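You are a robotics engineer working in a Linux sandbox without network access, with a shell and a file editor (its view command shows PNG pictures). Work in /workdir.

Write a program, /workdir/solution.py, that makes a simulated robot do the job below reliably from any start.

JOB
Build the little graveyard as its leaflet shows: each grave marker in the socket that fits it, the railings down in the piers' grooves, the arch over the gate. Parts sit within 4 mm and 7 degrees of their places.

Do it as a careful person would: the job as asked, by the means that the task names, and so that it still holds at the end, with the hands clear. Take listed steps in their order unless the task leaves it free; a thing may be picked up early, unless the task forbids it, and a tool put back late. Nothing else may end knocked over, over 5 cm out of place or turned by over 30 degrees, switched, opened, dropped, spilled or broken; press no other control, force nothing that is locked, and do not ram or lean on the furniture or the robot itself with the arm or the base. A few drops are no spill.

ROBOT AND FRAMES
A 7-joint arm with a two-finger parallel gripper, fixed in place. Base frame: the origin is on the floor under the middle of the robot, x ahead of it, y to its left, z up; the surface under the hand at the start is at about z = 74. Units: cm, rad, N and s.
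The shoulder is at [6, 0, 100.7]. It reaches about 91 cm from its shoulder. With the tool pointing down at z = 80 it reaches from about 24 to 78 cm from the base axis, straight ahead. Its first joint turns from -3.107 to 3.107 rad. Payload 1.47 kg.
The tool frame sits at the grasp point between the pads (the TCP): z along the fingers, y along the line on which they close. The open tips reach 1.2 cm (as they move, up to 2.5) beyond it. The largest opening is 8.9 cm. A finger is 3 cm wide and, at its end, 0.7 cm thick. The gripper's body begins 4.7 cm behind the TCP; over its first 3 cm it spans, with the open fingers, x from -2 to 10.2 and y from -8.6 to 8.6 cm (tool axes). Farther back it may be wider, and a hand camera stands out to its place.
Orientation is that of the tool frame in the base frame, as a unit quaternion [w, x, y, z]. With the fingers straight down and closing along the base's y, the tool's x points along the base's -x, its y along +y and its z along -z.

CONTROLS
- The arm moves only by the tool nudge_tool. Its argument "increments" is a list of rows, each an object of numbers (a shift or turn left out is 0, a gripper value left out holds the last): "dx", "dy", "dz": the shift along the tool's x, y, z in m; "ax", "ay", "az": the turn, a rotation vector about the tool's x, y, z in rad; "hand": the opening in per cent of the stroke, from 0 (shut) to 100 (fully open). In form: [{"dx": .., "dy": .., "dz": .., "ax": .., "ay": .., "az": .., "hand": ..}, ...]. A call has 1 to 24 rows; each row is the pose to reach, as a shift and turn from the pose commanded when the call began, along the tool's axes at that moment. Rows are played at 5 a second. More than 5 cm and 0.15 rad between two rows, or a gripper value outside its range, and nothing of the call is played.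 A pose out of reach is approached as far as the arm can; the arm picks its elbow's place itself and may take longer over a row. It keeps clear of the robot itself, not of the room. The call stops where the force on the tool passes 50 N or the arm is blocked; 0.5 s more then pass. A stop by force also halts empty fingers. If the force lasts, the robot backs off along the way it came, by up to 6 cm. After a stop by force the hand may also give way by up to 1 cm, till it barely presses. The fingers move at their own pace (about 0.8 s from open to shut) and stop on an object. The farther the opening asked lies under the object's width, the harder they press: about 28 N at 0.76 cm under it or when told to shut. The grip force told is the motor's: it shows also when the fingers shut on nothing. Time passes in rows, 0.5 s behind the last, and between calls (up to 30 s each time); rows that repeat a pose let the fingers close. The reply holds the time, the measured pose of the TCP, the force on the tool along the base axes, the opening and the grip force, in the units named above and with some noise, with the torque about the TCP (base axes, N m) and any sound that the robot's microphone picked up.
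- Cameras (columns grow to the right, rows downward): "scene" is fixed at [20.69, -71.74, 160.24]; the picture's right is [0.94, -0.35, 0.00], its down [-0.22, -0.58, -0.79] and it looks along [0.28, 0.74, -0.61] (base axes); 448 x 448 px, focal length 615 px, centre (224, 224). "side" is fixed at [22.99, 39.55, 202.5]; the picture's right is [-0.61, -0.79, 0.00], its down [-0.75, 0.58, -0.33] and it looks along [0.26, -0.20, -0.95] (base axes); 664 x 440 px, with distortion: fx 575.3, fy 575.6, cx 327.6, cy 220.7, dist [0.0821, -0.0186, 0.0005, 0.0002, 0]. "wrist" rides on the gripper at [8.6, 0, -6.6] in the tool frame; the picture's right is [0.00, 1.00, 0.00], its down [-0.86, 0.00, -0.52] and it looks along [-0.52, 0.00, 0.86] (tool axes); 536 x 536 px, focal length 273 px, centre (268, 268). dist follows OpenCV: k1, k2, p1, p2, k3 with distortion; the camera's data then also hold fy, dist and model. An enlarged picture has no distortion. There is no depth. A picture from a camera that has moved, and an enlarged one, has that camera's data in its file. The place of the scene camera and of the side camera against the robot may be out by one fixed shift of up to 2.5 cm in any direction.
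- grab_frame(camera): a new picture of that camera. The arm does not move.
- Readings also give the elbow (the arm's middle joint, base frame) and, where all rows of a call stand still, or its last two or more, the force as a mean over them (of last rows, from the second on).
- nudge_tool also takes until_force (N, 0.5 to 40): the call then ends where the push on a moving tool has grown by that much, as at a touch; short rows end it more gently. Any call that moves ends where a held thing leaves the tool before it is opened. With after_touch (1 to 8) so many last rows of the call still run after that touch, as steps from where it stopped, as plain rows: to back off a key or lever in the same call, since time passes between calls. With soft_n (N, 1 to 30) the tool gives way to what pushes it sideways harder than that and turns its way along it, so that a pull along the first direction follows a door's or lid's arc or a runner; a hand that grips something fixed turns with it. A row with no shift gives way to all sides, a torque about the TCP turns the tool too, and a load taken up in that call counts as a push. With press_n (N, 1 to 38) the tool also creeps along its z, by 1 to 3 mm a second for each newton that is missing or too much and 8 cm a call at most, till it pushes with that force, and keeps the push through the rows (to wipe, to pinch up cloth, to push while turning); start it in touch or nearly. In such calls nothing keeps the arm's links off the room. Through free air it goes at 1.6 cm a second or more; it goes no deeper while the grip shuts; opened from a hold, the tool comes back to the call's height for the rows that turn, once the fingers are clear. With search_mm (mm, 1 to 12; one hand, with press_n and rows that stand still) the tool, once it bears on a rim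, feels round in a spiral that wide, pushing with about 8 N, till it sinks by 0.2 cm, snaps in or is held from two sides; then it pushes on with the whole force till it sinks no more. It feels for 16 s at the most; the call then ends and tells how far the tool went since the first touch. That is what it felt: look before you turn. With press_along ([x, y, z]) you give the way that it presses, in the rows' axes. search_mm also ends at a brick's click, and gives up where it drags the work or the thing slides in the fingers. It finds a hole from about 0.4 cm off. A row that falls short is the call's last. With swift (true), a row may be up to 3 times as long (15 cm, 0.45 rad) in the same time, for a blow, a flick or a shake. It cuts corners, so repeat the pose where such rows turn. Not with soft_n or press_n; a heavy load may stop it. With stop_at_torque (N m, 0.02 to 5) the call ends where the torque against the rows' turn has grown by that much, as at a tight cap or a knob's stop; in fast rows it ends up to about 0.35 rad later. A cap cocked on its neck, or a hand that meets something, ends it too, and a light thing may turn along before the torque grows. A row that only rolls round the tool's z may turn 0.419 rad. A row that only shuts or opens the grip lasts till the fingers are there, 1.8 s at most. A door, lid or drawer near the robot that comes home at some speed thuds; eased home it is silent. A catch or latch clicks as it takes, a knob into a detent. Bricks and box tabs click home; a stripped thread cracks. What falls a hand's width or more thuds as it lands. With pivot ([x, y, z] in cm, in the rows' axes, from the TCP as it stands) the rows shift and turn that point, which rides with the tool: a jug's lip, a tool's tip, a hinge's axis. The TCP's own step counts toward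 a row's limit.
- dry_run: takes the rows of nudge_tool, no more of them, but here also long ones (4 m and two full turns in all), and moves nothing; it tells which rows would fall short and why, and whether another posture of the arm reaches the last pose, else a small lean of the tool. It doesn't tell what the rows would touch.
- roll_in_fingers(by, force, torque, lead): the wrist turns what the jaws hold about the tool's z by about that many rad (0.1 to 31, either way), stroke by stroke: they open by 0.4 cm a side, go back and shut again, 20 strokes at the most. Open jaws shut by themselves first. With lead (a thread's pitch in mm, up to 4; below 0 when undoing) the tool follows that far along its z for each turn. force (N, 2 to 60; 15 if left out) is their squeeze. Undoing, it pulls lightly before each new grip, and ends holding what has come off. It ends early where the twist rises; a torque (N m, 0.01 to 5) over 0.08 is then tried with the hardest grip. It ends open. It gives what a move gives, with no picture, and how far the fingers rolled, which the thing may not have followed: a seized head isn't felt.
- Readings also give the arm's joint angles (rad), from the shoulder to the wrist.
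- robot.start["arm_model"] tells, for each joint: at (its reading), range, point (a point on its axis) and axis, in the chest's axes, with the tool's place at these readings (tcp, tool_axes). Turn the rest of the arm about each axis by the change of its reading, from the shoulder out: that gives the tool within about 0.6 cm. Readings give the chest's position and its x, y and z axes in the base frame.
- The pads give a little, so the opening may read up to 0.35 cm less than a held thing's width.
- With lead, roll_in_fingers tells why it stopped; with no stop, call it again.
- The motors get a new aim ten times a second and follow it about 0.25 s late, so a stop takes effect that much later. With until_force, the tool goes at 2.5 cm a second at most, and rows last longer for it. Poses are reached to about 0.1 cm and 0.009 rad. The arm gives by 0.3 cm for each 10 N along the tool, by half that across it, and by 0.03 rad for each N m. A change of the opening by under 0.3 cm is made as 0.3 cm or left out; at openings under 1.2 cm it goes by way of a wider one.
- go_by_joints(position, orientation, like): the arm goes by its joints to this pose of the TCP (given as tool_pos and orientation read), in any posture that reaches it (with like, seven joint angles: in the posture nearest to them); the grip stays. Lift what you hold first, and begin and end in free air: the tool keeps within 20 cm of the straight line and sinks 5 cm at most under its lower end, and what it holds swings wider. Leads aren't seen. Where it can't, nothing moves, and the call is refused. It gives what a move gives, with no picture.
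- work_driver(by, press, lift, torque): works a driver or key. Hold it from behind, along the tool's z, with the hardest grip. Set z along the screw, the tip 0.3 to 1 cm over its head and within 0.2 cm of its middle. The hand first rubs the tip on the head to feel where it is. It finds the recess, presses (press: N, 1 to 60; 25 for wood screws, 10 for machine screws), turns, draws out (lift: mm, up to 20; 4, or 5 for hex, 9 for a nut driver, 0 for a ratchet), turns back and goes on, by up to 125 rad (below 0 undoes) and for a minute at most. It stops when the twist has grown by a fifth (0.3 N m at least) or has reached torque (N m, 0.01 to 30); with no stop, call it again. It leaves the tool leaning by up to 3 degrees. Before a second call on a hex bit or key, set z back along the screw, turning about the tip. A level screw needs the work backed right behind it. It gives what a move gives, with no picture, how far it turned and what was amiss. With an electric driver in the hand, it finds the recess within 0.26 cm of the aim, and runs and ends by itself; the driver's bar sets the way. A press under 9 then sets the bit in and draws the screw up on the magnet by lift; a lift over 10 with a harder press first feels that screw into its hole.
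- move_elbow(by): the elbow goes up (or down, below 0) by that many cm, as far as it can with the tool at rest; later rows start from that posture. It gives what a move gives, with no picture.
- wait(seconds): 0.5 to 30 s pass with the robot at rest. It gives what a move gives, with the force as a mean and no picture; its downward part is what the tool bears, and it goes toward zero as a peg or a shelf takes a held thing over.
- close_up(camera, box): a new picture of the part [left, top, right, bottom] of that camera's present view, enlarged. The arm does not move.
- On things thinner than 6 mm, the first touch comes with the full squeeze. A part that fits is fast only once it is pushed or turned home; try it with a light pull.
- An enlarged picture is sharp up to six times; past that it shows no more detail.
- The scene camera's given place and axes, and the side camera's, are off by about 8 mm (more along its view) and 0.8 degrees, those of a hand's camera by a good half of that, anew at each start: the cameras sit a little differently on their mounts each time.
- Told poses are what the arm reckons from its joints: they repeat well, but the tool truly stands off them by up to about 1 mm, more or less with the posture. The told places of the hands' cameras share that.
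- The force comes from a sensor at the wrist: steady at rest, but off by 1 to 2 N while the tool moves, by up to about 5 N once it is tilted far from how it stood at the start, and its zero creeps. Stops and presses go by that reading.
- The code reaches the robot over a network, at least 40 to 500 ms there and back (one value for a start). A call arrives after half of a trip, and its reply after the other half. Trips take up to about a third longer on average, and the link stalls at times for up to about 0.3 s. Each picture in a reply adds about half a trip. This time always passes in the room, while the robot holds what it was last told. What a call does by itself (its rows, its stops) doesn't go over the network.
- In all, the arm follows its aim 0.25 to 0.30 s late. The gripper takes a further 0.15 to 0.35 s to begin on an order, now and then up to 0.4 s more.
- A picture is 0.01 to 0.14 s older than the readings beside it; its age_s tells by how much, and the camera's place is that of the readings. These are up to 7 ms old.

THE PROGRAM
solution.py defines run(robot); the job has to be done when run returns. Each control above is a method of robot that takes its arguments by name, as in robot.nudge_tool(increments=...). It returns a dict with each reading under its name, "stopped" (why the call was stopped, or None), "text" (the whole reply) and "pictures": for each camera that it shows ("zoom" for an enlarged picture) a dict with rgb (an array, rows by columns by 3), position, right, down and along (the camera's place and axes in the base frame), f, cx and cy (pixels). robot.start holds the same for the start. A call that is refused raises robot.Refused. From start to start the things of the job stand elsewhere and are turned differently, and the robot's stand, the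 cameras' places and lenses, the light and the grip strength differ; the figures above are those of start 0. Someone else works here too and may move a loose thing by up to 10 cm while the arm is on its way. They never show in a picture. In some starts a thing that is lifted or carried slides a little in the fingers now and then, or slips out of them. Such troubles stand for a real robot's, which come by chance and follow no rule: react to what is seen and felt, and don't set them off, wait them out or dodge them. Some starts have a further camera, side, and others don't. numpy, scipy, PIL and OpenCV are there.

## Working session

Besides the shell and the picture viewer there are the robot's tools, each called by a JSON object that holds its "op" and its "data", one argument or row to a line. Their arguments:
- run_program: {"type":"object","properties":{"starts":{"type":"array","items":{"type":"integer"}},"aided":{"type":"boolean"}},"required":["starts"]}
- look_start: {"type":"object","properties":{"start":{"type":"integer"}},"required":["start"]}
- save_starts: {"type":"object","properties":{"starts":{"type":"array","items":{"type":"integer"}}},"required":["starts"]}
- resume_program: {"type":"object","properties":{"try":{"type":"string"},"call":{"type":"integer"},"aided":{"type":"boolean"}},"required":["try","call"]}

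Start 0 reads:
t: 0.0
tool_pos: [45.27, 28.33, 100.06]
orientation: [0.0, -0.001, 1.0, 0.0]
wrist_force: [0.0, 0.0, 0.0]
ft_torque: [0.0, 0.0, 0.0]
width: 8.88
grasp_force: 0.1
joint angles: [0.578, 0.028, 0.049, 1.911, -0.002, 1.203, -2.517]
elbow: [10.9, 3.5, 129.79]
chest position: [0.0, -0.0, 100.7]
chest axes: [[1.0, 0.0, 0.0], [0.0, 1.0, 0.0], [0.0, 0.0, 1.0]]
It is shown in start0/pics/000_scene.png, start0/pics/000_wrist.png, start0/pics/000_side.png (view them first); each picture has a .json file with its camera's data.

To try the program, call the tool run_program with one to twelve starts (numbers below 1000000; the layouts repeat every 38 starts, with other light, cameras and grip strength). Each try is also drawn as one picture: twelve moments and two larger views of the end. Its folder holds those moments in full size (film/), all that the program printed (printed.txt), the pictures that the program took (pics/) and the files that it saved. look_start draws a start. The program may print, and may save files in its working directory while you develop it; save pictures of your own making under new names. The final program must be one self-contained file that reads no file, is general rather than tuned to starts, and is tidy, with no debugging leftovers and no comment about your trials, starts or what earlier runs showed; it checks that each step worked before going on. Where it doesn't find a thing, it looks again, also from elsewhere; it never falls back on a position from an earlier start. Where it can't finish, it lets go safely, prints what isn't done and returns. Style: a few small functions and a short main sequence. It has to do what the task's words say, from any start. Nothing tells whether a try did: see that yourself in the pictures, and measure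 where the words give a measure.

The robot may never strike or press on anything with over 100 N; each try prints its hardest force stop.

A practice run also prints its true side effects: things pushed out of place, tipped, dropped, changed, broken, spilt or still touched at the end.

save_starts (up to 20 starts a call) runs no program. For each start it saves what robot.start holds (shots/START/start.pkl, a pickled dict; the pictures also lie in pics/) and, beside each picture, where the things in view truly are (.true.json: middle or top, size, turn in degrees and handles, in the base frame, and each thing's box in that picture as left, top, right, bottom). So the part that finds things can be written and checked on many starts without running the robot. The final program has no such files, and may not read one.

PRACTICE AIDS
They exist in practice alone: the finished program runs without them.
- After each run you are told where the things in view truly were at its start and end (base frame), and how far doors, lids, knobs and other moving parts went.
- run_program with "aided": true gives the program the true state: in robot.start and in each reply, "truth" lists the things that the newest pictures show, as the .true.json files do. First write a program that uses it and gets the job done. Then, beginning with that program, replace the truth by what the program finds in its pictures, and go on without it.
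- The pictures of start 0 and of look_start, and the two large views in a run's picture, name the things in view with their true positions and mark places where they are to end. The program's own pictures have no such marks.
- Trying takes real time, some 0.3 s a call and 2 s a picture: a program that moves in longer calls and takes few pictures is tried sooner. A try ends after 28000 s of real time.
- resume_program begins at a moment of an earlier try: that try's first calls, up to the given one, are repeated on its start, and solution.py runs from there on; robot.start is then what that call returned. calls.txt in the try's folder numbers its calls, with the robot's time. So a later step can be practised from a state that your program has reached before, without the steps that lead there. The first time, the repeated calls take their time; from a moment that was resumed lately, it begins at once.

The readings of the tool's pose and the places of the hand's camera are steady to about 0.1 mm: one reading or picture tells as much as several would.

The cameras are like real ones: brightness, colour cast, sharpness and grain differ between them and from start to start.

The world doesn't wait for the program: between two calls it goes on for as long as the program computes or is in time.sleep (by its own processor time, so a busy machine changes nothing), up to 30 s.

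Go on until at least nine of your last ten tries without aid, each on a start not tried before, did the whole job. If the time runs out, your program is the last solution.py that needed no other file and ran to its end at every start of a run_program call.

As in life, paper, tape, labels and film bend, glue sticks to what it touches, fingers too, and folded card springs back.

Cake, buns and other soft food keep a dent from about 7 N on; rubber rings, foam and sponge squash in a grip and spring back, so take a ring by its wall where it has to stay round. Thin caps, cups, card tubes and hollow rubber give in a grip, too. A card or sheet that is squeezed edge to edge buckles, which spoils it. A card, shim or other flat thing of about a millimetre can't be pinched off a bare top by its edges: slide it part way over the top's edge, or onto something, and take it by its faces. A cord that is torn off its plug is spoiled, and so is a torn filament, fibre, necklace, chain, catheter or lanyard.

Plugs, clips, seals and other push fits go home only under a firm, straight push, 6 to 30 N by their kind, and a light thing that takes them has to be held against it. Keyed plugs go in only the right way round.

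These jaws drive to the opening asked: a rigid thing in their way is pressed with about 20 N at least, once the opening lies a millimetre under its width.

```bash
cd /workdir; ls -laR . | head -50; for f in start0/pics/*.json; do echo $f; cat $f; echo; done; nproc; free -g; python3 -c "import cv2, scipy, numpy; print(cv2.__version__, scipy.__version__, numpy.__version__)"; python3 --version; pip list 2>/dev/null
```

```text
.:
total 16
drwxr-xr-x  4 agent agent 4096 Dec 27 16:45 .
drwxr-xr-x 22 root  root  4096 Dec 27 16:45 ..
drwxr-xr-x  2 agent agent 4096 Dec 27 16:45 pics
drwxr-xr-x  3 agent agent 4096 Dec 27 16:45 start0

./pics:
total 8
drwxr-xr-x 2 agent agent 4096 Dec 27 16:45 .
drwxr-xr-x 4 agent agent 4096 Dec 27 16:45 ..

./start0:
total 12
drwxr-xr-x 3 agent agent 4096 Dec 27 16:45 .
drwxr-xr-x 4 agent agent 4096 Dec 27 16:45 ..
drwxr-xr-x 2 agent agent 4096 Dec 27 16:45 pics

./start0/pics:
total 1060
drwxr-xr-x 2 agent agent   4096 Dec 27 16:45 .
drwxr-xr-x 3 agent agent   4096 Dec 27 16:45 ..
-rw-r--r-- 1 agent agent    194 Jan  1  1970 000_scene.json
-rw-r--r-- 1 agent agent 320403 Jan  1  1970 000_scene.png
-rw-r--r-- 1 agent agent    274 Jan  1  1970 000_side.json
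-rw-r--r-- 1 agent agent 402114 Jan  1  1970 000_side.png
-rw-r--r-- 1 agent agent    194 Jan  1  1970 000_wrist.json
-rw-r--r-- 1 agent agent 335711 Jan  1  1970 000_wrist.png
start0/pics/000_scene.json
{"position": [20.69, -71.74, 160.24], "right": [0.9364, -0.351, 0.0], "down": [-0.2156, -0.5753, -0.789], "along": [0.2769, 0.7388, -0.6144], "f": 615.4, "cx": 224.0, "cy": 224.0, "age_s": 0.03}
start0/pics/000_side.json
{"position": [22.99, 39.55, 202.5], "right": [-0.6148, -0.7887, 0.0], "down": [-0.7454, 0.5811, -0.3265], "along": [0.2575, -0.2008, -0.9452], "f": 575.3, "cx": 327.6, "cy": 220.7, "fy": 575.6, "dist": [0.0821, -0.0186, 0.0005, 0.0002, 0], "model": "radial", "age_s": 0.045}
start0/pics/000_wrist.json
{"position": [36.81, 28.27, 106.78], "right": [0.0004, 1.0, -0.0003], "down": [0.8551, -0.0001, 0.5184], "along": [0.5184, -0.0004, -0.8551], "f": 273.2, "cx": 268.0, "cy": 268.0, "age_s": 0.03}
2
               total        used        free      shared  buff/cache   available
Mem:               3           0           3           0           0           3
Swap:              0           0           0
4.12.0 1.16.1 2.3.5
Python 3.13.15
```

View /workdir/start0/pics/000_scene.png

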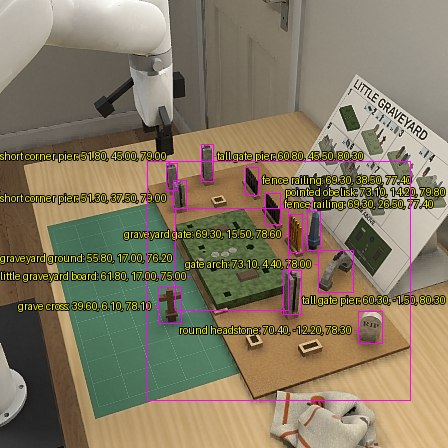

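View /workdir/start0/pics/000_wrist.png

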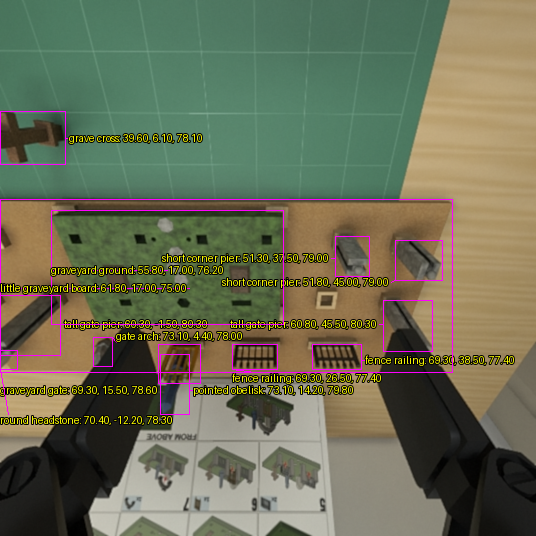

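View /workdir/start0/pics/000_side.png

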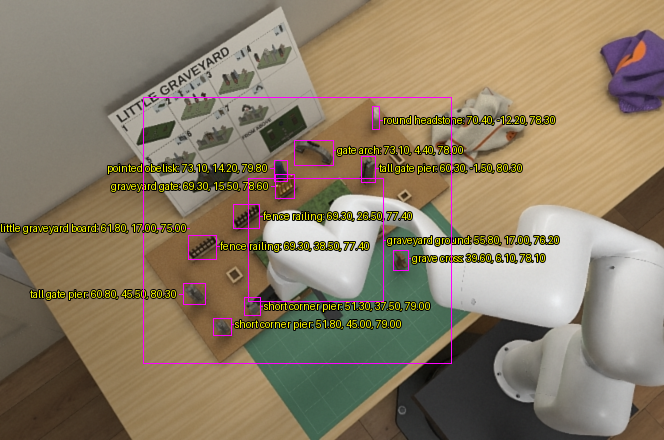

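{"op": "save_starts", "data": {
  "starts": [0,1,2,3,4,5,6,7,8,9,10,11,12,13,14,15,16,17,18,19]
}}

```text
shots/0: start.pkl, pics/000_scene.true.json, pics/000_wrist.true.json, pics/000_side.true.json
shots/1: start.pkl, pics/000_scene.true.json, pics/000_wrist.true.json, pics/000_side.true.json
shots/2: start.pkl, pics/000_scene.true.json, pics/000_wrist.true.json, pics/000_side.true.json
shots/3: start.pkl, pics/000_scene.true.json, pics/000_wrist.true.json, pics/000_side.true.json
shots/4: start.pkl, pics/000_scene.true.json, pics/000_wrist.true.json, pics/000_side.true.json
shots/5: start.pkl, pics/000_scene.true.json, pics/000_wrist.true.json, pics/000_side.true.json
shots/6: start.pkl, pics/000_scene.true.json, pics/000_wrist.true.json, pics/000_side.true.json
shots/7: start.pkl, pics/000_scene.true.json, pics/000_wrist.true.json, pics/000_side.true.json
shots/8: start.pkl, pics/000_scene.true.json, pics/000_wrist.true.json, pics/000_side.true.json
shots/9: start.pkl, pics/000_scene.true.json, pics/000_wrist.true.json, pics/000_side.true.json
shots/10: start.pkl, pics/000_scene.true.json, pics/000_wrist.true.json, pics/000_side.true.json
shots/11: start.pkl, pics/000_scene.true.json, pics/000_wrist.true.json, pics/000_side.true.json
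shots/12: start.pkl, pics/000_scene.true.json, pics/000_wrist.true.json, pics/000_side.true.json
shots/13: start.pkl, pics/000_scene.true.json, pics/000_wrist.true.json, pics/000_side.true.json
shots/14: start.pkl, pics/000_scene.true.json, pics/000_wrist.true.json, pics/000_side.true.json
shots/15: start.pkl, pics/000_scene.true.json, pics/000_wrist.true.json, pics/000_side.true.json
shots/16: start.pkl, pics/000_scene.true.json, pics/000_wrist.true.json, pics/000_side.true.json
shots/17: start.pkl, pics/000_scene.true.json, pics/000_wrist.true.json, pics/000_side.true.json
shots/18: start.pkl, pics/000_scene.true.json, pics/000_wrist.true.json, pics/000_side.true.json
shots/19: start.pkl, pics/000_scene.true.json, pics/000_wrist.true.json, pics/000_side.true.json
```

{"op": "look_start", "data": {
  "start": 1
}}

```text
t: 0.0
tool_pos: [42.82, -14.94, 105.27]
orientation: [0.001, -0.001, 1.0, 0.0]
wrist_force: [0.0, 0.0, 0.0]
ft_torque: [0.0, 0.0, 0.0]
width: 8.89
grasp_force: 0.0
joint angles: [-1.791, -0.731, 1.016, 2.042, 0.606, 1.545, 2.21]
elbow: [14.19, 16.1, 124.4]
chest position: [-0.01, -0.0, 100.69]
chest axes: [[1.0, 0.0004, 0.0], [-0.0004, 1.0, 0.0], [0.0, 0.0, 1.0]]
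pictures: runs/002_start1/pics/000_scene.png, runs/002_start1/pics/000_wrist.png, runs/002_start1/pics/000_side.png
```

{"op": "save_starts", "data": {
  "starts": [20,21,22,23,24,25,26,27,28,29,30,31,32,33,34,35,36,37]
}}

```text
shots/20: start.pkl, pics/000_scene.true.json, pics/000_wrist.true.json, pics/000_side.true.json
shots/21: start.pkl, pics/000_scene.true.json, pics/000_wrist.true.json, pics/000_side.true.json
shots/22: start.pkl, pics/000_scene.true.json, pics/000_wrist.true.json, pics/000_side.true.json
shots/23: start.pkl, pics/000_scene.true.json, pics/000_wrist.true.json, pics/000_side.true.json
shots/24: start.pkl, pics/000_scene.true.json, pics/000_wrist.true.json, pics/000_side.true.json
shots/25: start.pkl, pics/000_scene.true.json, pics/000_wrist.true.json, pics/000_side.true.json
shots/26: start.pkl, pics/000_scene.true.json, pics/000_wrist.true.json, pics/000_side.true.json
shots/27: start.pkl, pics/000_scene.true.json, pics/000_wrist.true.json, pics/000_side.true.json
shots/28: start.pkl, pics/000_scene.true.json, pics/000_wrist.true.json, pics/000_side.true.json
shots/29: start.pkl, pics/000_scene.true.json, pics/000_wrist.true.json, pics/000_side.true.json
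shots/30: start.pkl, pics/000_scene.true.json, pics/000_wrist.true.json, pics/000_side.true.json
shots/31: start.pkl, pics/000_scene.true.json, pics/000_wrist.true.json, pics/000_side.true.json
shots/32: start.pkl, pics/000_scene.true.json, pics/000_wrist.true.json, pics/000_side.true.json
shots/33: start.pkl, pics/000_scene.true.json, pics/000_wrist.true.json, pics/000_side.true.json
shots/34: start.pkl, pics/000_scene.true.json, pics/000_wrist.true.json, pics/000_side.true.json
shots/35: start.pkl, pics/000_scene.true.json, pics/000_wrist.true.json, pics/000_side.true.json
shots/36: start.pkl, pics/000_scene.true.json, pics/000_wrist.true.json, pics/000_side.true.json
shots/37: start.pkl, pics/000_scene.true.json, pics/000_wrist.true.json, pics/000_side.true.json
```

```bash
cd /workdir; ls shots/0 shots/0/pics; cat shots/0/pics/000_scene.true.json; echo; python3 -c "
import pickle
s=pickle.load(open('shots/0/start.pkl','rb'))
for k,v in s.items():
    if k!='pictures': print(k, ':', v)
for k,v in s['pictures'].items(): print(k, {a:(b if a!='rgb' else b.shape) for a,b in v.items()})
"
```

```text
shots/0:
pics
start.pkl

shots/0/pics:
000_scene.json
000_scene.png
000_scene.true.json
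000_side.json
000_side.png
000_side.true.json
000_wrist.json
000_wrist.png
000_wrist.true.json
{"time_s": 0.0, "things": [{"name": "short corner pier", "centre": [51.3, 37.5, 79.0], "size": [2.0, 2.0, 8.2], "yaw": -90.0, "tilt": 0, "foot_top_z": [74.9, 83.1], "box": [173, 180, 186, 208]}, {"name": "tall gate pier", "centre": [60.8, 45.5, 80.3], "size": [2.0, 2.0, 10.9], "yaw": 0.0, "tilt": 0, "foot_top_z": [74.9, 85.8], "box": [201, 144, 213, 181]}, {"name": "tall gate pier", "centre": [60.3, -1.5, 80.3], "size": [2.0, 2.0, 10.9], "yaw": -90.0, "tilt": 0, "foot_top_z": [74.9, 85.8], "box": [283, 270, 301, 314]}, {"name": "short corner pier", "centre": [51.8, 45.0, 79.0], "size": [2.0, 2.0, 8.2], "yaw": 0.0, "tilt": 0, "foot_top_z": [74.9, 83.1], "box": [166, 163, 177, 190]}, {"name": "fence railing", "centre": [69.3, 38.5, 77.4], "size": [6.5, 0.5, 5.0], "yaw": -90.0, "tilt": 0, "foot_top_z": [74.9, 79.9], "box": [245, 167, 258, 195]}, {"name": "fence railing", "centre": [69.3, 26.5, 77.4], "size": [6.5, 0.5, 5.0], "yaw": -90.0, "tilt": 0, "foot_top_z": [74.9, 79.9], "box": [265, 193, 280, 224]}, {"name": "graveyard gate", "centre": [69.3, 15.5, 78.6], "size": [4.7, 0.5, 7.4], "yaw": -90.0, "tilt": 0, "foot_top_z": [74.9, 82.3], "box": [288, 214, 302, 252]}, {"name": "gate arch", "centre": [73.1, 4.4, 78.0], "size": [9.2, 2.0, 6.3], "yaw": -152.0, "tilt": 0, "foot_top_z": [74.9, 81.2], "box": [318, 250, 353, 292]}, {"name": "round headstone", "centre": [70.4, -12.2, 78.3], "size": [3.6, 1.2, 6.8], "yaw": -37.0, "tilt": 0, "foot_top_z": [74.9, 81.7], "box": [358, 311, 382, 343]}, {"name": "pointed obelisk", "centre": [73.1, 14.2, 79.8], "size": [3.0, 2.6, 9.8], "yaw": -176.0, "tilt": 0, "foot_top_z": [74.9, 84.7], "box": [307, 211, 320, 250]}, {"name": "grave cross", "centre":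 [39.6, 6.1, 78.1], "size": [4.0, 1.6, 8.2], "yaw": 171.0, "tilt": 0, "foot_top_z": [74.0, 82.2], "box": [158, 287, 181, 323]}, {"name": "graveyard ground", "centre": [55.8, 17.0, 76.2], "size": [26.0, 16.0, 2.6], "yaw": -90.0, "tilt": 0, "foot_top_z": [74.9, 77.5], "box": [175, 208, 288, 310]}, {"name": "little graveyard board", "centre": [61.8, 17.0, 75.0], "size": [66.0, 30.0, 2.1], "yaw": -90.0, "tilt": 0, "foot_top_z": [74.0, 76.1], "box": [147, 161, 410, 400]}]}
stopped : None
text : t: 0.0
tool_pos: [45.27, 28.33, 100.06]
orientation: [0.0, -0.001, 1.0, 0.0]
wrist_force: [0.0, 0.0, 0.0]
ft_torque: [0.0, 0.0, 0.0]
width: 8.88
grasp_force: 0.1
joint angles: [0.578, 0.028, 0.049, 1.911, -0.002, 1.203, -2.517]
elbow: [10.9, 3.5, 129.79]
chest position: [0.0, -0.0, 100.7]
chest axes: [[1.0, 0.0, 0.0], [0.0, 1.0, 0.0], [0.0, 0.0, 1.0]]
t : 0.0
tool_pos : [45.27, 28.33, 100.06]
orientation : [0.0, -0.001, 1.0, 0.0]
wrist_force : [0.0, 0.0, 0.0]
ft_torque : [0.0, 0.0, 0.0]
width : 8.88
grasp_force : 0.1
joint angles : [0.578, 0.028, 0.049, 1.911, -0.002, 1.203, -2.517]
elbow : [10.9, 3.5, 129.79]
chest position : [0.0, -0.0, 100.7]
chest axes : [[1.0, 0.0, 0.0], [0.0, 1.0, 0.0], [0.0, 0.0, 1.0]]
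arm_model : {'at': [0.5777, 0.0281, 0.048, 1.91114, -0.00175, 1.20236, -2.51607], 'range': [[-3.05433, 3.05433], [-2.02458, 2.05949], [-3.05433, 3.05433], [-0.05236, 3.15905], [-3.05433, 3.05433], [-1.65806, 3.10669], [-3.05433, 3.05433]], 'point': [[6.0, 0.0, 0.0], [6.0, 0.0, 0.0], [6.69, 0.45, 29.29], [10.94, 3.52, 29.14], [39.1, 23.88, 24.03], [39.1, 23.88, 24.03], [45.26, 28.33, 14.33]], 'axis': [[0.0, 0.0, 1.0], [-0.5461, 0.8377, 0.0], [0.0236, 0.0154, 0.9996], [-0.5857, 0.8105, 0.0014], [0.7558, 0.5468, -0.3602], [-0.5862, 0.8101, -0.0003], [0.0002, -0.0003, -1.0]], 'slides': [False, False, False, False, False, False, False], 'tcp': [45.26, 28.33, -0.65], 'tool_axes': [[-1.0, -0.0009, -0.0002], [-0.0009, 1.0, -0.0003], [0.0002, -0.0003, -1.0]]}
scene {'position': array([ 20.69, -71.74, 160.24]), 'right': array([ 0.9364, -0.351 ,  0.    ]), 'down': array([-0.2156, -0.5753, -0.789 ]), 'along': array([ 0.2769,  0.7388, -0.6144]), 'f': 615.4, 'cx': 224.0, 'cy': 224.0, 'age_s': 0.03, 'rgb': (448, 448, 3)}
wrist {'position': array([ 36.81,  28.27, 106.78]), 'right': array([ 4.e-04,  1.e+00, -3.e-04]), 'down': array([ 8.551e-01, -1.000e-04,  5.184e-01]), 'along': array([ 5.184e-01, -4.000e-04, -8.551e-01]), 'f': 273.2, 'cx': 268.0, 'cy': 268.0, 'age_s': 0.03, 'rgb': (536, 536, 3)}
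side {'position': array([ 22.99,  39.55, 202.5 ]), 'right': array([-0.6148, -0.7887,  0.    ]), 'down': array([-0.7454,  0.5811, -0.3265]), 'along': array([ 0.2575, -0.2008, -0.9452]), 'f': 575.3, 'cx': 327.6, 'cy': 220.7, 'fy': 575.6, 'dist': array([ 0.0821, -0.0186,  0.0005,  0.0002,  0.    ]), 'model': 'radial', 'age_s': 0.045, 'rgb': (440, 664, 3)}
```

View /workdir/runs/002_start1/pics/000_scene.png

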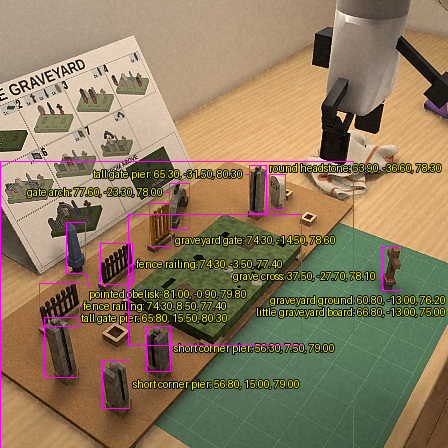

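```bash
cd /workdir; cat > tab.py <<'E'
import json,pickle,numpy as np,glob
for s in range(38):
    th={}
    seen={}
    for cam in ['scene','wrist','side']:
        try: d=json.load(open(f'shots/{s}/pics/000_{cam}.true.json'))
        except Exception as e: continue
        for t in d['things']:
            th[(t['name'],tuple(t['centre']))]=t
            seen.setdefault((t['name'],tuple(t['centre'])),[]).append(cam[:2])
    st=pickle.load(open(f'shots/{s}/start.pkl','rb'))
    b=[t for t in th.values() if 'board' in t['name']][0]
    print('---',s,'board',b['centre'],b['yaw'],b['size'],'tool',st['tool_pos'],st['orientation'],list(st['pictures']), st['chest position'])
    a=np.radians(b['yaw']);R=np.array([[np.cos(a),np.sin(a)],[-np.sin(a),np.cos(a)]])
    for k,t in sorted(th.items()):
        if 'board' in t['name']: continue
        p=R@(np.array(t['centre'][:2])-b['centre'][:2])
        print(f"   {t['name']:20s} {p[0]:6.1f} {p[1]:6.1f} yaw {(t['yaw']-b['yaw']+180)%360-180:6.0f} abs {t['centre']} size {t['size']} tilt {t['tilt']} z {t['foot_top_z']} {seen[k]}")
E
python3 tab.py > tab.txt; head -80 tab.txt; grep -- --- tab.txt
```

```text
--- 0 board [61.8, 17.0, 75.0] -90.0 [66.0, 30.0, 2.1] tool [45.27, 28.33, 100.06] [0.0, -0.001, 1.0, 0.0] ['scene', 'wrist', 'side'] [0.0, -0.0, 100.7]
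   fence railing          -9.5    7.5 yaw      0 abs [69.3, 26.5, 77.4] size [6.5, 0.5, 5.0] tilt 0 z [74.9, 79.9] ['sc', 'wr', 'si']
   fence railing         -21.5    7.5 yaw      0 abs [69.3, 38.5, 77.4] size [6.5, 0.5, 5.0] tilt 0 z [74.9, 79.9] ['sc', 'wr', 'si']
   gate arch              12.6   11.3 yaw    -62 abs [73.1, 4.4, 78.0] size [9.2, 2.0, 6.3] tilt 0 z [74.9, 81.2] ['sc', 'wr', 'si']
   grave cross            10.9  -22.2 yaw    -99 abs [39.6, 6.1, 78.1] size [4.0, 1.6, 8.2] tilt 0 z [74.0, 82.2] ['sc', 'wr', 'si']
   graveyard gate          1.5    7.5 yaw      0 abs [69.3, 15.5, 78.6] size [4.7, 0.5, 7.4] tilt 0 z [74.9, 82.3] ['sc', 'wr', 'si']
   graveyard ground       -0.0   -6.0 yaw      0 abs [55.8, 17.0, 76.2] size [26.0, 16.0, 2.6] tilt 0 z [74.9, 77.5] ['sc', 'wr', 'si']
   pointed obelisk         2.8   11.3 yaw    -86 abs [73.1, 14.2, 79.8] size [3.0, 2.6, 9.8] tilt 0 z [74.9, 84.7] ['sc', 'wr', 'si']
   round headstone        29.2    8.6 yaw     53 abs [70.4, -12.2, 78.3] size [3.6, 1.2, 6.8] tilt 0 z [74.9, 81.7] ['sc', 'wr', 'si']
   short corner pier     -20.5  -10.5 yaw      0 abs [51.3, 37.5, 79.0] size [2.0, 2.0, 8.2] tilt 0 z [74.9, 83.1] ['sc', 'wr', 'si']
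   short corner pier     -28.0  -10.0 yaw     90 abs [51.8, 45.0, 79.0] size [2.0, 2.0, 8.2] tilt 0 z [74.9, 83.1] ['sc', 'wr', 'si']
   tall gate pier         18.5   -1.5 yaw      0 abs [60.3, -1.5, 80.3] size [2.0, 2.0, 10.9] tilt 0 z [74.9, 85.8] ['sc', 'wr', 'si']
   tall gate pier        -28.5   -1.0 yaw     90 abs [60.8, 45.5, 80.3] size [2.0, 2.0, 10.9] tilt 0 z [74.9, 85.8] ['sc', 'wr', 'si']
--- 1 board [66.8, -13.0, 75.0] -90.0 [66.0, 30.0, 2.1] tool [42.82, -14.94, 105.27] [0.001, -0.001, 1.0, 0.0] ['scene', 'wrist', 'side'] [-0.01, -0.0, 100.69]
   fence railing          -9.5    7.5 yaw      0 abs [74.3, -3.5, 77.4] size [6.5, 0.5, 5.0] tilt 0 z [74.9, 79.9] ['sc', 'wr', 'si']
   fence railing         -21.5    7.5 yaw      0 abs [74.3, 8.5, 77.4] size [6.5, 0.5, 5.0] tilt 0 z [74.9, 79.9] ['sc', 'wr', 'si']
   gate arch              10.3   10.8 yaw   -156 abs [77.6, -23.3, 78.0] size [9.2, 2.0, 6.3] tilt 0 z [74.9, 81.2] ['sc', 'wr', 'si']
   grave cross            14.7  -29.3 yaw     39 abs [37.5, -27.7, 78.1] size [4.0, 1.6, 8.2] tilt 0 z [74.0, 82.2] ['sc', 'wr', 'si']
   graveyard gate          1.5    7.5 yaw      0 abs [74.3, -14.5, 78.6] size [4.7, 0.5, 7.4] tilt 0 z [74.9, 82.3] ['sc', 'wr', 'si']
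   graveyard ground       -0.0   -6.0 yaw      0 abs [60.8, -13.0, 76.2] size [26.0, 16.0, 2.6] tilt 0 z [74.9, 77.5] ['sc', 'wr', 'si']
   pointed obelisk       -12.1   14.2 yaw    103 abs [81.0, -0.9, 79.8] size [3.0, 2.6, 9.8] tilt 0 z [74.9, 84.7] ['sc', 'wr', 'si']
   round headstone        23.6   -2.9 yaw     63 abs [63.9, -36.6, 78.3] size [3.6, 1.2, 6.8] tilt 0 z [74.9, 81.7] ['sc', 'wr', 'si']
   short corner pier     -20.5  -10.5 yaw      0 abs [56.3, 7.5, 79.0] size [2.0, 2.0, 8.2] tilt 0 z [74.9, 83.1] ['sc', 'wr', 'si']
   short corner pier     -28.0  -10.0 yaw     90 abs [56.8, 15.0, 79.0] size [2.0, 2.0, 8.2] tilt 0 z [74.9, 83.1] ['sc', 'wr', 'si']
   tall gate pier         18.5   -1.5 yaw      0 abs [65.3, -31.5, 80.3] size [2.0, 2.0, 10.9] tilt 0 z [74.9, 85.8] ['sc', 'wr', 'si']
   tall gate pier        -28.5   -1.0 yaw     90 abs [65.8, 15.5, 80.3] size [2.0, 2.0, 10.9] tilt 0 z [74.9, 85.8] ['sc', 'wr', 'si']
--- 0 board [61.8, 17.0, 75.0] -90.0 [66.0, 30.0, 2.1] tool [45.27, 28.33, 100.06] [0.0, -0.001, 1.0, 0.0] ['scene', 'wrist', 'side'] [0.0, -0.0, 100.7]
--- 1 board [66.8, -13.0, 75.0] -90.0 [66.0, 30.0, 2.1] tool [42.82, -14.94, 105.27] [0.001, -0.001, 1.0, 0.0] ['scene', 'wrist', 'side'] [-0.01, -0.0, 100.69]Traceback (most recent call last):
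  File "/workdir/tab.py", line 12, in <module>
    b=[t for t in th.values() if 'board' in t['name']][0]
      ~~~~~~~~~~~~~~~~~~~~~~~~~~~~~~~~~~~~~~~~~~~~~~~~^^^
IndexError: list index out of range
```

```bash
cd /workdir; cat shots/2/pics/*.true.json; sed -i "s/b=\[t for t in th.values() if 'board' in t\['name'\]\]\[0\]/b=([t for t in th.values() if 'board' in t['name']] or [dict(centre=[0,0,0],yaw=0,size=0)])[0]/" tab.py; python3 tab.py > tab.txt;  grep -- --- tab.txt
```

```text
{"time_s": 0.0, "things": [{"name": "short corner pier", "centre": [56.3, 12.5, 79.0], "size": [2.0, 2.0, 8.2], "yaw": -90.0, "tilt": 0, "foot_top_z": [74.9, 83.1], "box": [156, 311, 174, 344]}, {"name": "tall gate pier", "centre": [65.8, 20.5, 80.3], "size": [2.0, 2.0, 10.9], "yaw": 0.0, "tilt": 0, "foot_top_z": [74.9, 85.8], "box": [83, 303, 105, 348]}, {"name": "tall gate pier", "centre": [65.3, -26.5, 80.3], "size": [2.0, 2.0, 10.9], "yaw": -90.0, "tilt": 0, "foot_top_z": [74.9, 85.8], "box": [243, 185, 256, 224]}, {"name": "short corner pier", "centre": [56.8, 20.0, 79.0], "size": [2.0, 2.0, 8.2], "yaw": 0.0, "tilt": 0, "foot_top_z": [74.9, 83.1], "box": [124, 334, 144, 369]}, {"name": "fence railing", "centre": [74.3, 13.5, 77.4], "size": [6.5, 0.5, 5.0], "yaw": -90.0, "tilt": 0, "foot_top_z": [74.9, 79.9], "box": [77, 279, 106, 313]}, {"name": "fence railing", "centre": [74.3, 1.5, 77.4], "size": [6.5, 0.5, 5.0], "yaw": -90.0, "tilt": 0, "foot_top_z": [74.9, 79.9], "box": [122, 248, 147, 280]}, {"name": "graveyard gate", "centre": [74.3, -9.5, 78.6], "size": [4.7, 0.5, 7.4], "yaw": -90.0, "tilt": 0, "foot_top_z": [74.9, 82.3], "box": [161, 216, 178, 251]}, {"name": "gate arch", "centre": [72.1, -20.5, 78.0], "size": [9.2, 2.0, 6.3], "yaw": -87.0, "tilt": 0, "foot_top_z": [74.9, 81.2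], "box": [194, 202, 224, 239]}, {"name": "round headstone", "centre": [72.0, -31.3, 78.3], "size": [3.6, 1.2, 6.8], "yaw": -16.0, "tilt": 0, "foot_top_z": [74.9, 81.7], "box": [231, 181, 244, 209]}, {"name": "pointed obelisk", "centre": [78.6, -6.7, 79.8], "size": [3.0, 2.6, 9.8], "yaw": 1.0, "tilt": 0, "foot_top_z": [74.9, 84.7], "box": [140, 212, 154, 249]}, {"name": "grave cross", "centre": [46.3, -5.8, 78.1], "size": [4.0, 1.6, 8.2], "yaw": -1.0, "tilt": 0, "foot_top_z": [74.0, 82.2], "box": [259, 281, 279, 317]}, {"name": "graveyard ground", "centre": [60.8, -8.0, 76.2], "size": [26.0, 16.0, 2.6], "yaw": -90.0, "tilt": 0, "foot_top_z": [74.9, 77.5], "box": [144, 224, 282, 327]}]}{"time_s": 0.0, "things": [{"name": "short corner pier", "centre": [56.3, 12.5, 79.0], "size": [2.0, 2.0, 8.2], "yaw": -90.0, "tilt": 0, "foot_top_z": [74.9, 83.1], "box": [284, 319, 301, 337]}, {"name": "tall gate pier", "centre": [65.8, 20.5, 80.3], "size": [2.0, 2.0, 10.9], "yaw": 0.0, "tilt": 0, "foot_top_z": [74.9, 85.8], "box": [216, 328, 240, 348]}, {"name": "tall gate pier", "centre": [65.3, -26.5, 80.3], "size": [2.0, 2.0, 10.9], "yaw": -90.0, "tilt": 0, "foot_top_z": [74.9, 85.8], "box": [346, 141, 359, 170]}, {"name": "short corner pier", "centre": [56.8, 20.0, 79.0], "size": [2.0, 2.0, 8.2], "yaw": 0.0, "tilt": 0, "foot_top_z": [74.9, 83.1], "box": [260, 353, 279, 370]}, {"name": "fence railing", "centre": [74.3, 13.5, 77.4], "size": [6.5, 0.5, 5.0], "yaw": -90.0, "tilt": 0, "foot_top_z": [74.9, 79.9], "box": [205, 272, 231, 304]}, {"name": "fence railing", "centre": [74.3, 1.5, 77.4], "size": [6.5, 0.5, 5.0], "yaw": -90.0, "tilt": 0, "foot_top_z": [74.9, 79.9], "box": [240, 225, 262, 256]}, {"name": "graveyard gate", "centre": [74.3, -9.5, 78.6], "size": [4.7, 0.5, 7.4], "yaw":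 -90.0, "tilt": 0, "foot_top_z": [74.9, 82.3], "box": [270, 184, 286, 213]}, {"name": "gate arch", "centre": [72.1, -20.5, 78.0], "size": [9.2, 2.0, 6.3], "yaw": -87.0, "tilt": 0, "foot_top_z": [74.9, 81.2], "box": [300, 154, 326, 191]}, {"name": "round headstone", "centre": [72.0, -31.3, 78.3], "size": [3.6, 1.2, 6.8], "yaw": -16.0, "tilt": 0, "foot_top_z": [74.9, 81.7], "box": [330, 121, 344, 144]}, {"name": "pointed obelisk", "centre": [78.6, -6.7, 79.8], "size": [3.0, 2.6, 9.8], "yaw": 1.0, "tilt": 0, "foot_top_z": [74.9, 84.7], "box": [248, 188, 263, 210]}, {"name": "grave cross", "centre": [46.3, -5.8, 78.1], "size": [4.0, 1.6, 8.2], "yaw": -1.0, "tilt": 0, "foot_top_z": [74.0, 82.2], "box": [372, 268, 391, 286]}, {"name": "graveyard ground", "centre": [60.8, -8.0, 76.2], "size": [26.0, 16.0, 2.6], "yaw": -90.0, "tilt": 0, "foot_top_z": [74.9, 77.5], "box": [264, 174, 387, 308]}]}{"time_s": 0.0, "things": [{"name": "short corner pier", "centre": [56.3, 12.5, 79.0], "size": [2.0, 2.0, 8.2], "yaw": -90.0, "tilt": 0, "foot_top_z": [74.9, 83.1], "box": [482, 286, 524, 316]}, {"name": "tall gate pier", "centre": [65.8, 20.5, 80.3], "size": [2.0, 2.0, 10.9], "yaw": 0.0, "tilt": 0, "foot_top_z": [74.9, 85.8], "box": [503, 326, 536, 366]}, {"name": "tall gate pier", "centre": [65.3, -26.5, 80.3], "size": [2.0, 2.0, 10.9], "yaw": -90.0, "tilt": 0, "foot_top_z": [74.9, 85.8], "box": [263, 323, 276, 368]}, {"name": "short corner pier", "centre": [56.8, 20.0, 79.0], "size": [2.0, 2.0, 8.2], "yaw": 0.0, "tilt": 0, "foot_top_z": [74.9, 83.1], "box": [522, 288, 536, 308]}, {"name": "fence railing", "centre": [74.3, 13.5, 77.4], "size": [6.5, 0.5, 5.0], "yaw": -90.0, "tilt": 0, "foot_top_z": [74.9, 79.9], "box": [441, 357, 485, 375]}, {"name": "fence railing", "centre": [74.3, 1.5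, 77.4], "size": [6.5, 0.5, 5.0], "yaw": -90.0, "tilt": 0, "foot_top_z": [74.9, 79.9]}, {"name": "graveyard gate", "centre": [74.3, -9.5, 78.6], "size": [4.7, 0.5, 7.4], "yaw": -90.0, "tilt": 0, "foot_top_z": [74.9, 82.3], "box": [338, 356, 366, 385]}, {"name": "gate arch", "centre": [72.1, -20.5, 78.0], "size": [9.2, 2.0, 6.3], "yaw": -87.0, "tilt": 0, "foot_top_z": [74.9, 81.2], "box": [275, 343, 320, 372]}, {"name": "round headstone", "centre": [72.0, -31.3, 78.3], "size": [3.6, 1.2, 6.8], "yaw": -16.0, "tilt": 0, "foot_top_z": [74.9, 81.7], "box": [239, 341, 251, 375]}, {"name": "pointed obelisk", "centre": [78.6, -6.7, 79.8], "size": [3.0, 2.6, 9.8], "yaw": 1.0, "tilt": 0, "foot_top_z": [74.9, 84.7], "box": [353, 365, 373, 408]}, {"name": "grave cross", "centre": [46.3, -5.8, 78.1], "size": [4.0, 1.6, 8.2], "yaw": -1.0, "tilt": 0, "foot_top_z": [74.0, 82.2], "box": [391, 228, 423, 262]}, {"name": "graveyard ground", "centre": [60.8, -8.0, 76.2], "size": [26.0, 16.0, 2.6], "yaw": -90.0, "tilt": 0, "foot_top_z": [74.9, 77.5], "box": [296, 268, 457, 343]}]}--- 0 board [61.8, 17.0, 75.0] -90.0 [66.0, 30.0, 2.1] tool [45.27, 28.33, 100.06] [0.0, -0.001, 1.0, 0.0] ['scene', 'wrist', 'side'] [0.0, -0.0, 100.7]
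--- 1 board [66.8, -13.0, 75.0] -90.0 [66.0, 30.0, 2.1] tool [42.82, -14.94, 105.27] [0.001, -0.001, 1.0, 0.0] ['scene', 'wrist', 'side'] [-0.01, -0.0, 100.69]
--- 2 board [0, 0, 0] 0 0 tool [37.65, -26.91, 108.44] [0.0, -0.001, 1.0, 0.0] ['scene', 'wrist', 'side'] [0.0, 0.01, 100.7]
--- 3 board [66.8, 2.0, 75.0] -90.0 [66.0, 30.0, 2.1] tool [46.24, -22.61, 100.19] [0.0, -0.001, 1.0, 0.0] ['scene', 'wrist', 'side'] [0.0, -0.0, 100.71]Traceback (most recent call last):
  File "/workdir/tab.py", line 18, in <module>
    print(f"   {t['name']:20s} {p[0]:6.1f} {p[1]:6.1f} yaw {(t['yaw']-b['yaw']+180)%360-180:6.0f} abs {t['centre']} size {t['size']} tilt {t['tilt']} z {t['foot_top_z']} {seen[k]}")
                                                             ~^^^^^^^
KeyError: 'yaw'
```

```bash
cd /workdir; cat > mont.py <<'E'
import sys,cv2,numpy as np
def mont(files,out,cols=4,size=None,labels=None):
    ims=[cv2.imread(f) if isinstance(f,str) else f for f in files]
    if size: ims=[cv2.resize(i,(size,int(size*i.shape[0]/i.shape[1])),interpolation=cv2.INTER_AREA if size<i.shape[1] else cv2.INTER_CUBIC) for i in ims]
    h=max(i.shape[0] for i in ims);w=max(i.shape[1] for i in ims)
    rows=(len(ims)+cols-1)//cols
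    M=np.zeros((rows*h,cols*w,3),np.uint8)
    for k,i in enumerate(ims):
        r,c=divmod(k,cols);M[r*h:r*h+i.shape[0],c*w:c*w+i.shape[1]]=i
        if labels: cv2.putText(M,str(labels[k]),(c*w+4,r*h+18),0,0.6,(0,255,255),2)
    cv2.imwrite(out,M)
if __name__=='__main__':
    out,cols,size=sys.argv[1:4]
    fs=sys.argv[4:]
    mont(fs,out,int(cols),int(size) or None,[f.split('/')[-1][:-4] for f in fs])
E
mkdir -p v; python3 -c "
from mont import mont
mont([f'shots/{s}/pics/000_scene.png' for s in range(12)],'v/a.png',4,448,list(range(12)))
"
```

```text
(no output)
```

View /workdir/v/a.png

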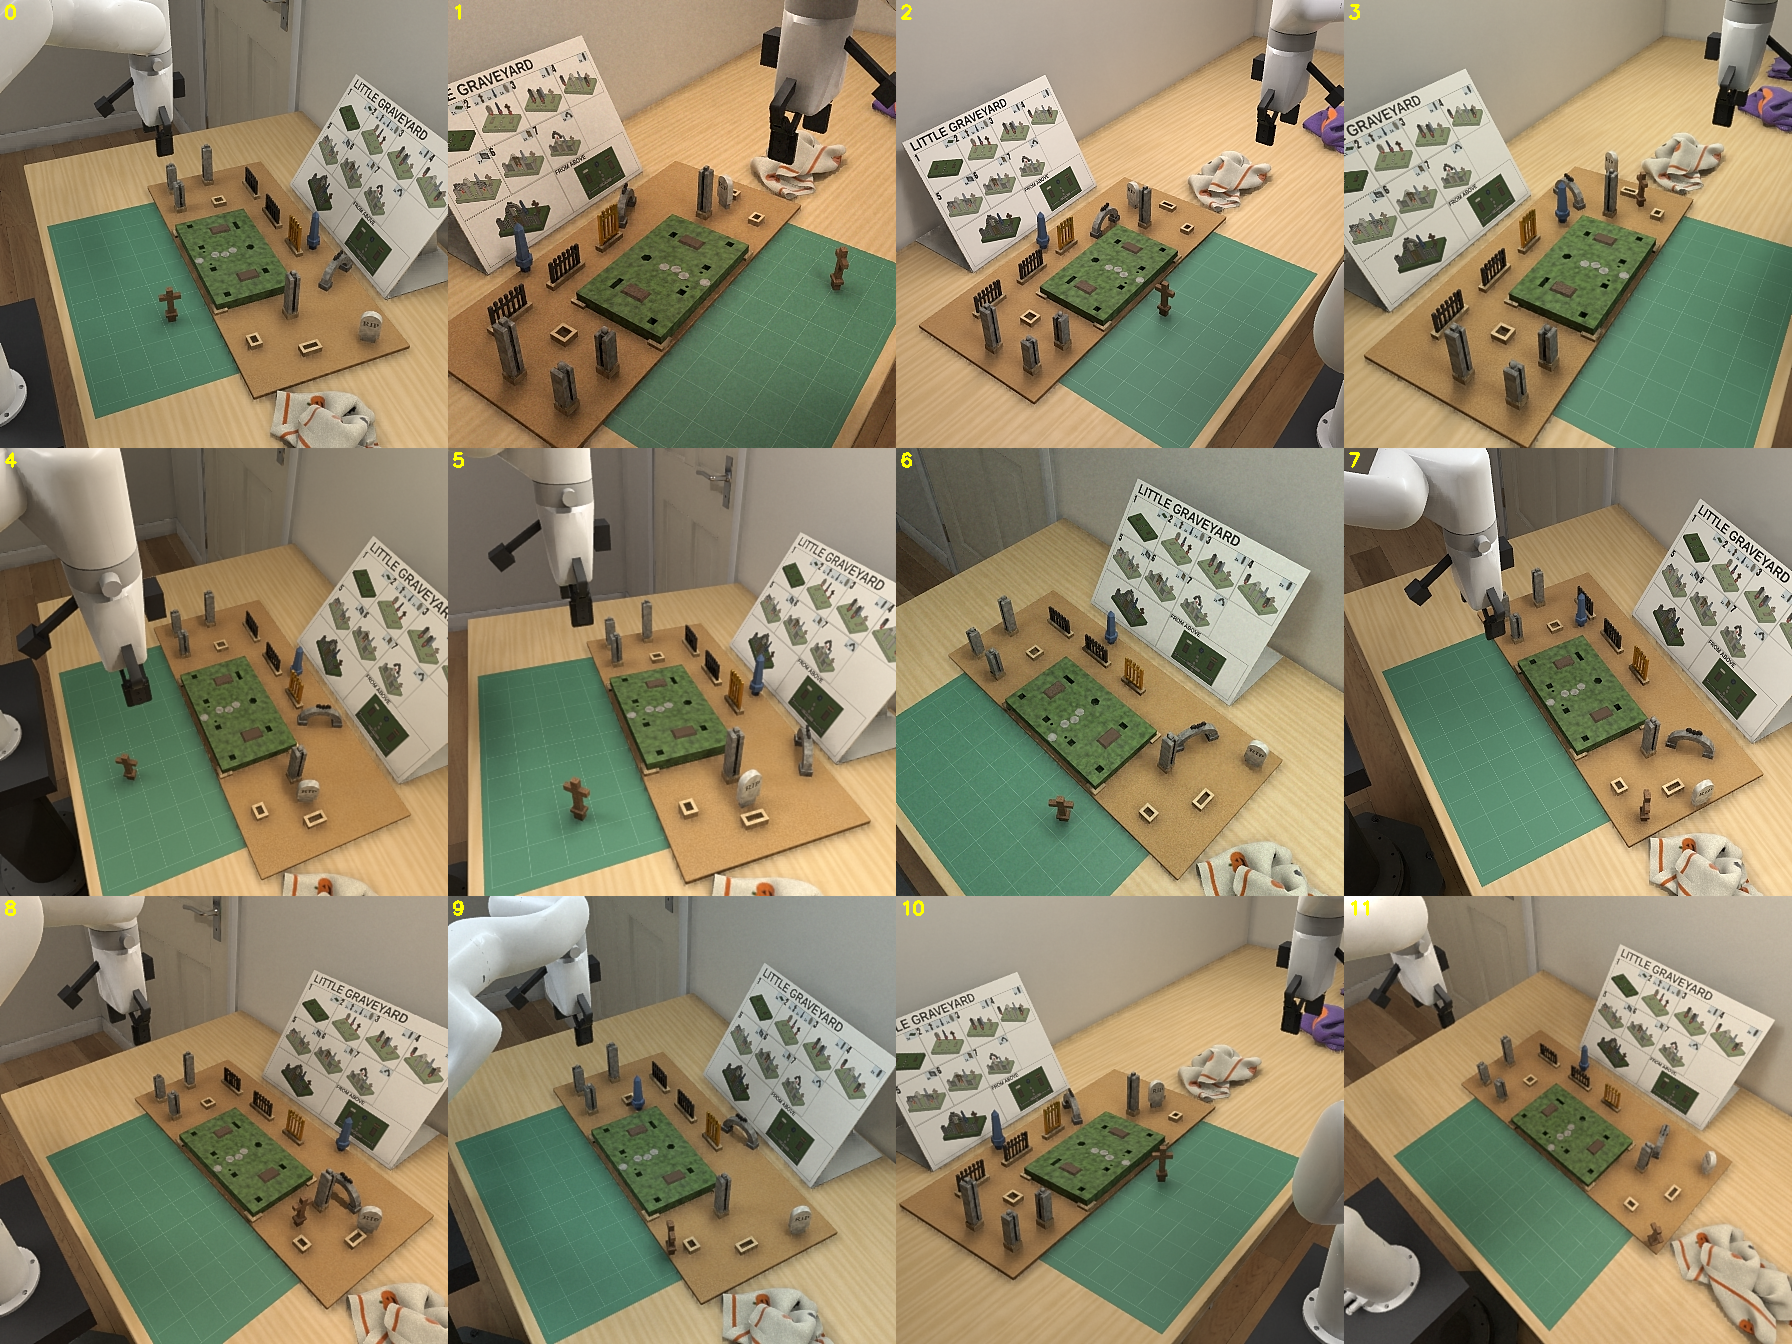

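```bash
cd /workdir; cat > tab.py <<'E'
import json,pickle,numpy as np,glob
def truth(s):
    th={}
    for cam in ['scene','wrist','side']:
        try: d=json.load(open(f'/workdir/shots/{s}/pics/000_{cam}.true.json'))
        except Exception as e: continue
        for t in d['things']:
            th[(t['name'],tuple(t.get('centre',[])))]=t
    return list(th.values())
if __name__=='__main__':
  fixed={}
  for s in range(38):
    th=truth(s)
    st=pickle.load(open(f'shots/{s}/start.pkl','rb'))
    b=[t for t in th if 'ground' in t['name']][0]
    print('---',s,'ground',b['centre'],b['yaw'],'tool',st['tool_pos'],st['orientation'],len(st['pictures']), st['chest position'], st['joint angles'])
    a=np.radians(b['yaw']);R=np.array([[np.cos(a),np.sin(a)],[-np.sin(a),np.cos(a)]])
    for t in sorted(th,key=lambda t:t['name']):
        if 'yaw' not in t: print('   ',t); continue
        p=R@(np.array(t['centre'][:2])-b['centre'][:2])
        if t['name'].split()[-1] in ('cross','headstone','obelisk','arch'):
            print(f"   {t['name']:20s} {p[0]:6.1f} {p[1]:6.1f} yaw {(t['yaw']-b['yaw']+180)%360-180:6.0f} abs {t['centre']} size {t['size']} tilt {t['tilt']} z {t['foot_top_z']}")
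        else:
            fixed.setdefault((t['name'],round(p[0],1),round(p[1],1),t['yaw']-b['yaw'],tuple(t['size']),tuple(t['foot_top_z'])),[]).append(s)
  for k,v in fixed.items(): print('FIX',k,len(v))
E
python3 tab.py > tab.txt; grep -- --- tab.txt; grep FIX tab.txt; grep "{" tab.txt|head; for n in cross headstone obelisk arch; do grep $n tab.txt | cut -c4-120; done
```

```text
--- 0 ground [55.8, 17.0, 76.2] -90.0 tool [45.27, 28.33, 100.06] [0.0, -0.001, 1.0, 0.0] 3 [0.0, -0.0, 100.7] [0.578, 0.028, 0.049, 1.911, -0.002, 1.203, -2.517]
--- 1 ground [60.8, -13.0, 76.2] -90.0 tool [42.82, -14.94, 105.27] [0.001, -0.001, 1.0, 0.0] 3 [-0.01, -0.0, 100.69] [-1.791, -0.731, 1.016, 2.042, 0.606, 1.545, 2.21]
--- 2 ground [60.8, -8.0, 76.2] -90.0 tool [37.65, -26.91, 108.44] [0.0, -0.001, 1.0, 0.0] 3 [0.0, 0.01, 100.7] [-0.623, -0.213, -0.072, 1.93, -0.016, 1.424, 2.449]
--- 3 ground [60.8, 2.0, 76.2] -90.0 tool [46.24, -22.61, 100.19] [0.0, -0.001, 1.0, 0.0] 3 [0.0, -0.0, 100.71] [-0.508, -0.047, -0.003, 1.995, 0.0, 1.196, 2.627]
--- 4 ground [55.8, -13.0, 76.2] -90.0 tool [35.51, -25.08, 109.96] [0.0, 0.0, 1.0, 0.0] 3 [0.02, 0.01, 100.69] [-0.677, -0.304, -0.023, 1.97, -0.005, 1.473, 2.443]
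--- 5 ground [60.8, -13.0, 76.2] -90.0 tool [45.82, -13.58, 101.04] [0.0, -0.001, 1.0, 0.0] 3 [0.01, -0.01, 100.68] [-0.726, -0.202, 0.367, 2.115, 0.077, 1.215, 2.747]
    {'name': 'tea towel', 'centre': [59.8, -45.3, 76.0], 'corners': [[52.2, -55.2, 75.9], [66.2, -55.7, 74.8], [66.9, -38.4, 75.8], [55.2, -32.0, 74.1]], 'top_z': 81.6, 'own_corners': [[59.1, -58.5, 74.1], [65.8, -47.1, 74.2], [54.1, -34.8, 74.1], [57.1, -53.7, 75.9]], 'lies_open': 0.23, 'box': [461, 404, 573, 445]}
grave cross            10.9  -16.2 yaw    -99 abs [39.6, 6.1, 78.1] size [4.0, 1.6, 8.2] tilt 0 z [74.0, 82.2]
grave cross            14.7  -23.3 yaw     39 abs [37.5, -27.7, 78.1] size [4.0, 1.6, 8.2] tilt 0 z [74.0, 82.2]
grave cross            -2.2  -14.5 yaw     89 abs [46.3, -5.8, 78.1] size [4.0, 1.6, 8.2] tilt 0 z [74.0, 82.2]
grave cross            24.8    0.3 yaw     47 abs [61.1, -22.8, 79.0] size [4.0, 1.6, 8.2] tilt 0 z [74.9, 83.1]
grave cross             6.3  -24.4 yaw   -123 abs [31.4, -19.3, 78.1] size [4.0, 1.6, 8.2] tilt 0 z [74.0, 82.2]
grave cross            17.5  -20.0 yaw     47 abs [40.8, -30.5, 78.1] size [4.0, 1.6, 8.2] tilt 0 z [74.0, 82.2]
round headstone        29.2   14.6 yaw     53 abs [70.4, -12.2, 78.3] size [3.6, 1.2, 6.8] tilt 0 z [74.9, 81.7]
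round headstone        23.6    3.1 yaw     63 abs [63.9, -36.6, 78.3] size [3.6, 1.2, 6.8] tilt 0 z [74.9, 81.7]
round headstone        23.3   11.2 yaw     74 abs [72.0, -31.3, 78.3] size [3.6, 1.2, 6.8] tilt 0 z [74.9, 81.7]
round headstone        32.2   10.9 yaw     62 abs [71.7, -30.2, 78.3] size [3.6, 1.2, 6.8] tilt 0 z [74.9, 81.7]
round headstone        23.4    4.4 yaw   -114 abs [60.2, -36.4, 78.3] size [3.6, 1.2, 6.8] tilt 0 z [74.9, 81.7]
round headstone        24.1    4.6 yaw    -80 abs [65.4, -37.1, 78.3] size [3.6, 1.2, 6.8] tilt 0 z [74.9, 81.7]
pointed obelisk         2.8   17.3 yaw    -86 abs [73.1, 14.2, 79.8] size [3.0, 2.6, 9.8] tilt 0 z [74.9, 84.7]
pointed obelisk       -12.1   20.2 yaw    103 abs [81.0, -0.9, 79.8] size [3.0, 2.6, 9.8] tilt 0 z [74.9, 84.7]
pointed obelisk        -1.3   17.8 yaw     91 abs [78.6, -6.7, 79.8] size [3.0, 2.6, 9.8] tilt 0 z [74.9, 84.7]
pointed obelisk        11.5   11.9 yaw    -61 abs [72.7, -9.5, 79.8] size [3.0, 2.6, 9.8] tilt 0 z [74.9, 84.7]
pointed obelisk        -4.5   17.1 yaw    156 abs [72.9, -8.5, 79.8] size [3.0, 2.6, 9.8] tilt 0 z [74.9, 84.7]
pointed obelisk        -0.7   19.5 yaw    138 abs [80.3, -12.3, 79.8] size [3.0, 2.6, 9.8] tilt 0 z [74.9, 84.7]
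gate arch              12.6   17.3 yaw    -62 abs [73.1, 4.4, 78.0] size [9.2, 2.0, 6.3] tilt 0 z [74.9, 81.2]
gate arch              10.3   16.8 yaw   -156 abs [77.6, -23.3, 78.0] size [9.2, 2.0, 6.3] tilt 0 z [74.9, 81.2]
gate arch              12.5   11.3 yaw      3 abs [72.1, -20.5, 78.0] size [9.2, 2.0, 6.3] tilt 0 z [74.9, 81.2]
gate arch              19.1   14.7 yaw   -113 abs [75.5, -17.1, 78.0] size [9.2, 2.0, 6.3] tilt 0 z [74.9, 81.2]
gate arch               9.2   15.5 yaw     64 abs [71.3, -22.2, 78.0] size [9.2, 2.0, 6.3] tilt 0 z [74.9, 81.2]
gate arch              18.1   18.5 yaw    -26 abs [79.3, -31.1, 78.0] size [9.2, 2.0, 6.3] tilt 0 z [74.9, 81.2]Traceback (most recent call last):
  File "/workdir/tab.py", line 15, in <module>
    b=[t for t in th if 'ground' in t['name']][0]
      ~~~~~~~~~~~~~~~~~~~~~~~~~~~~~~~~~~~~~~~~^^^
IndexError: list index out of range
```

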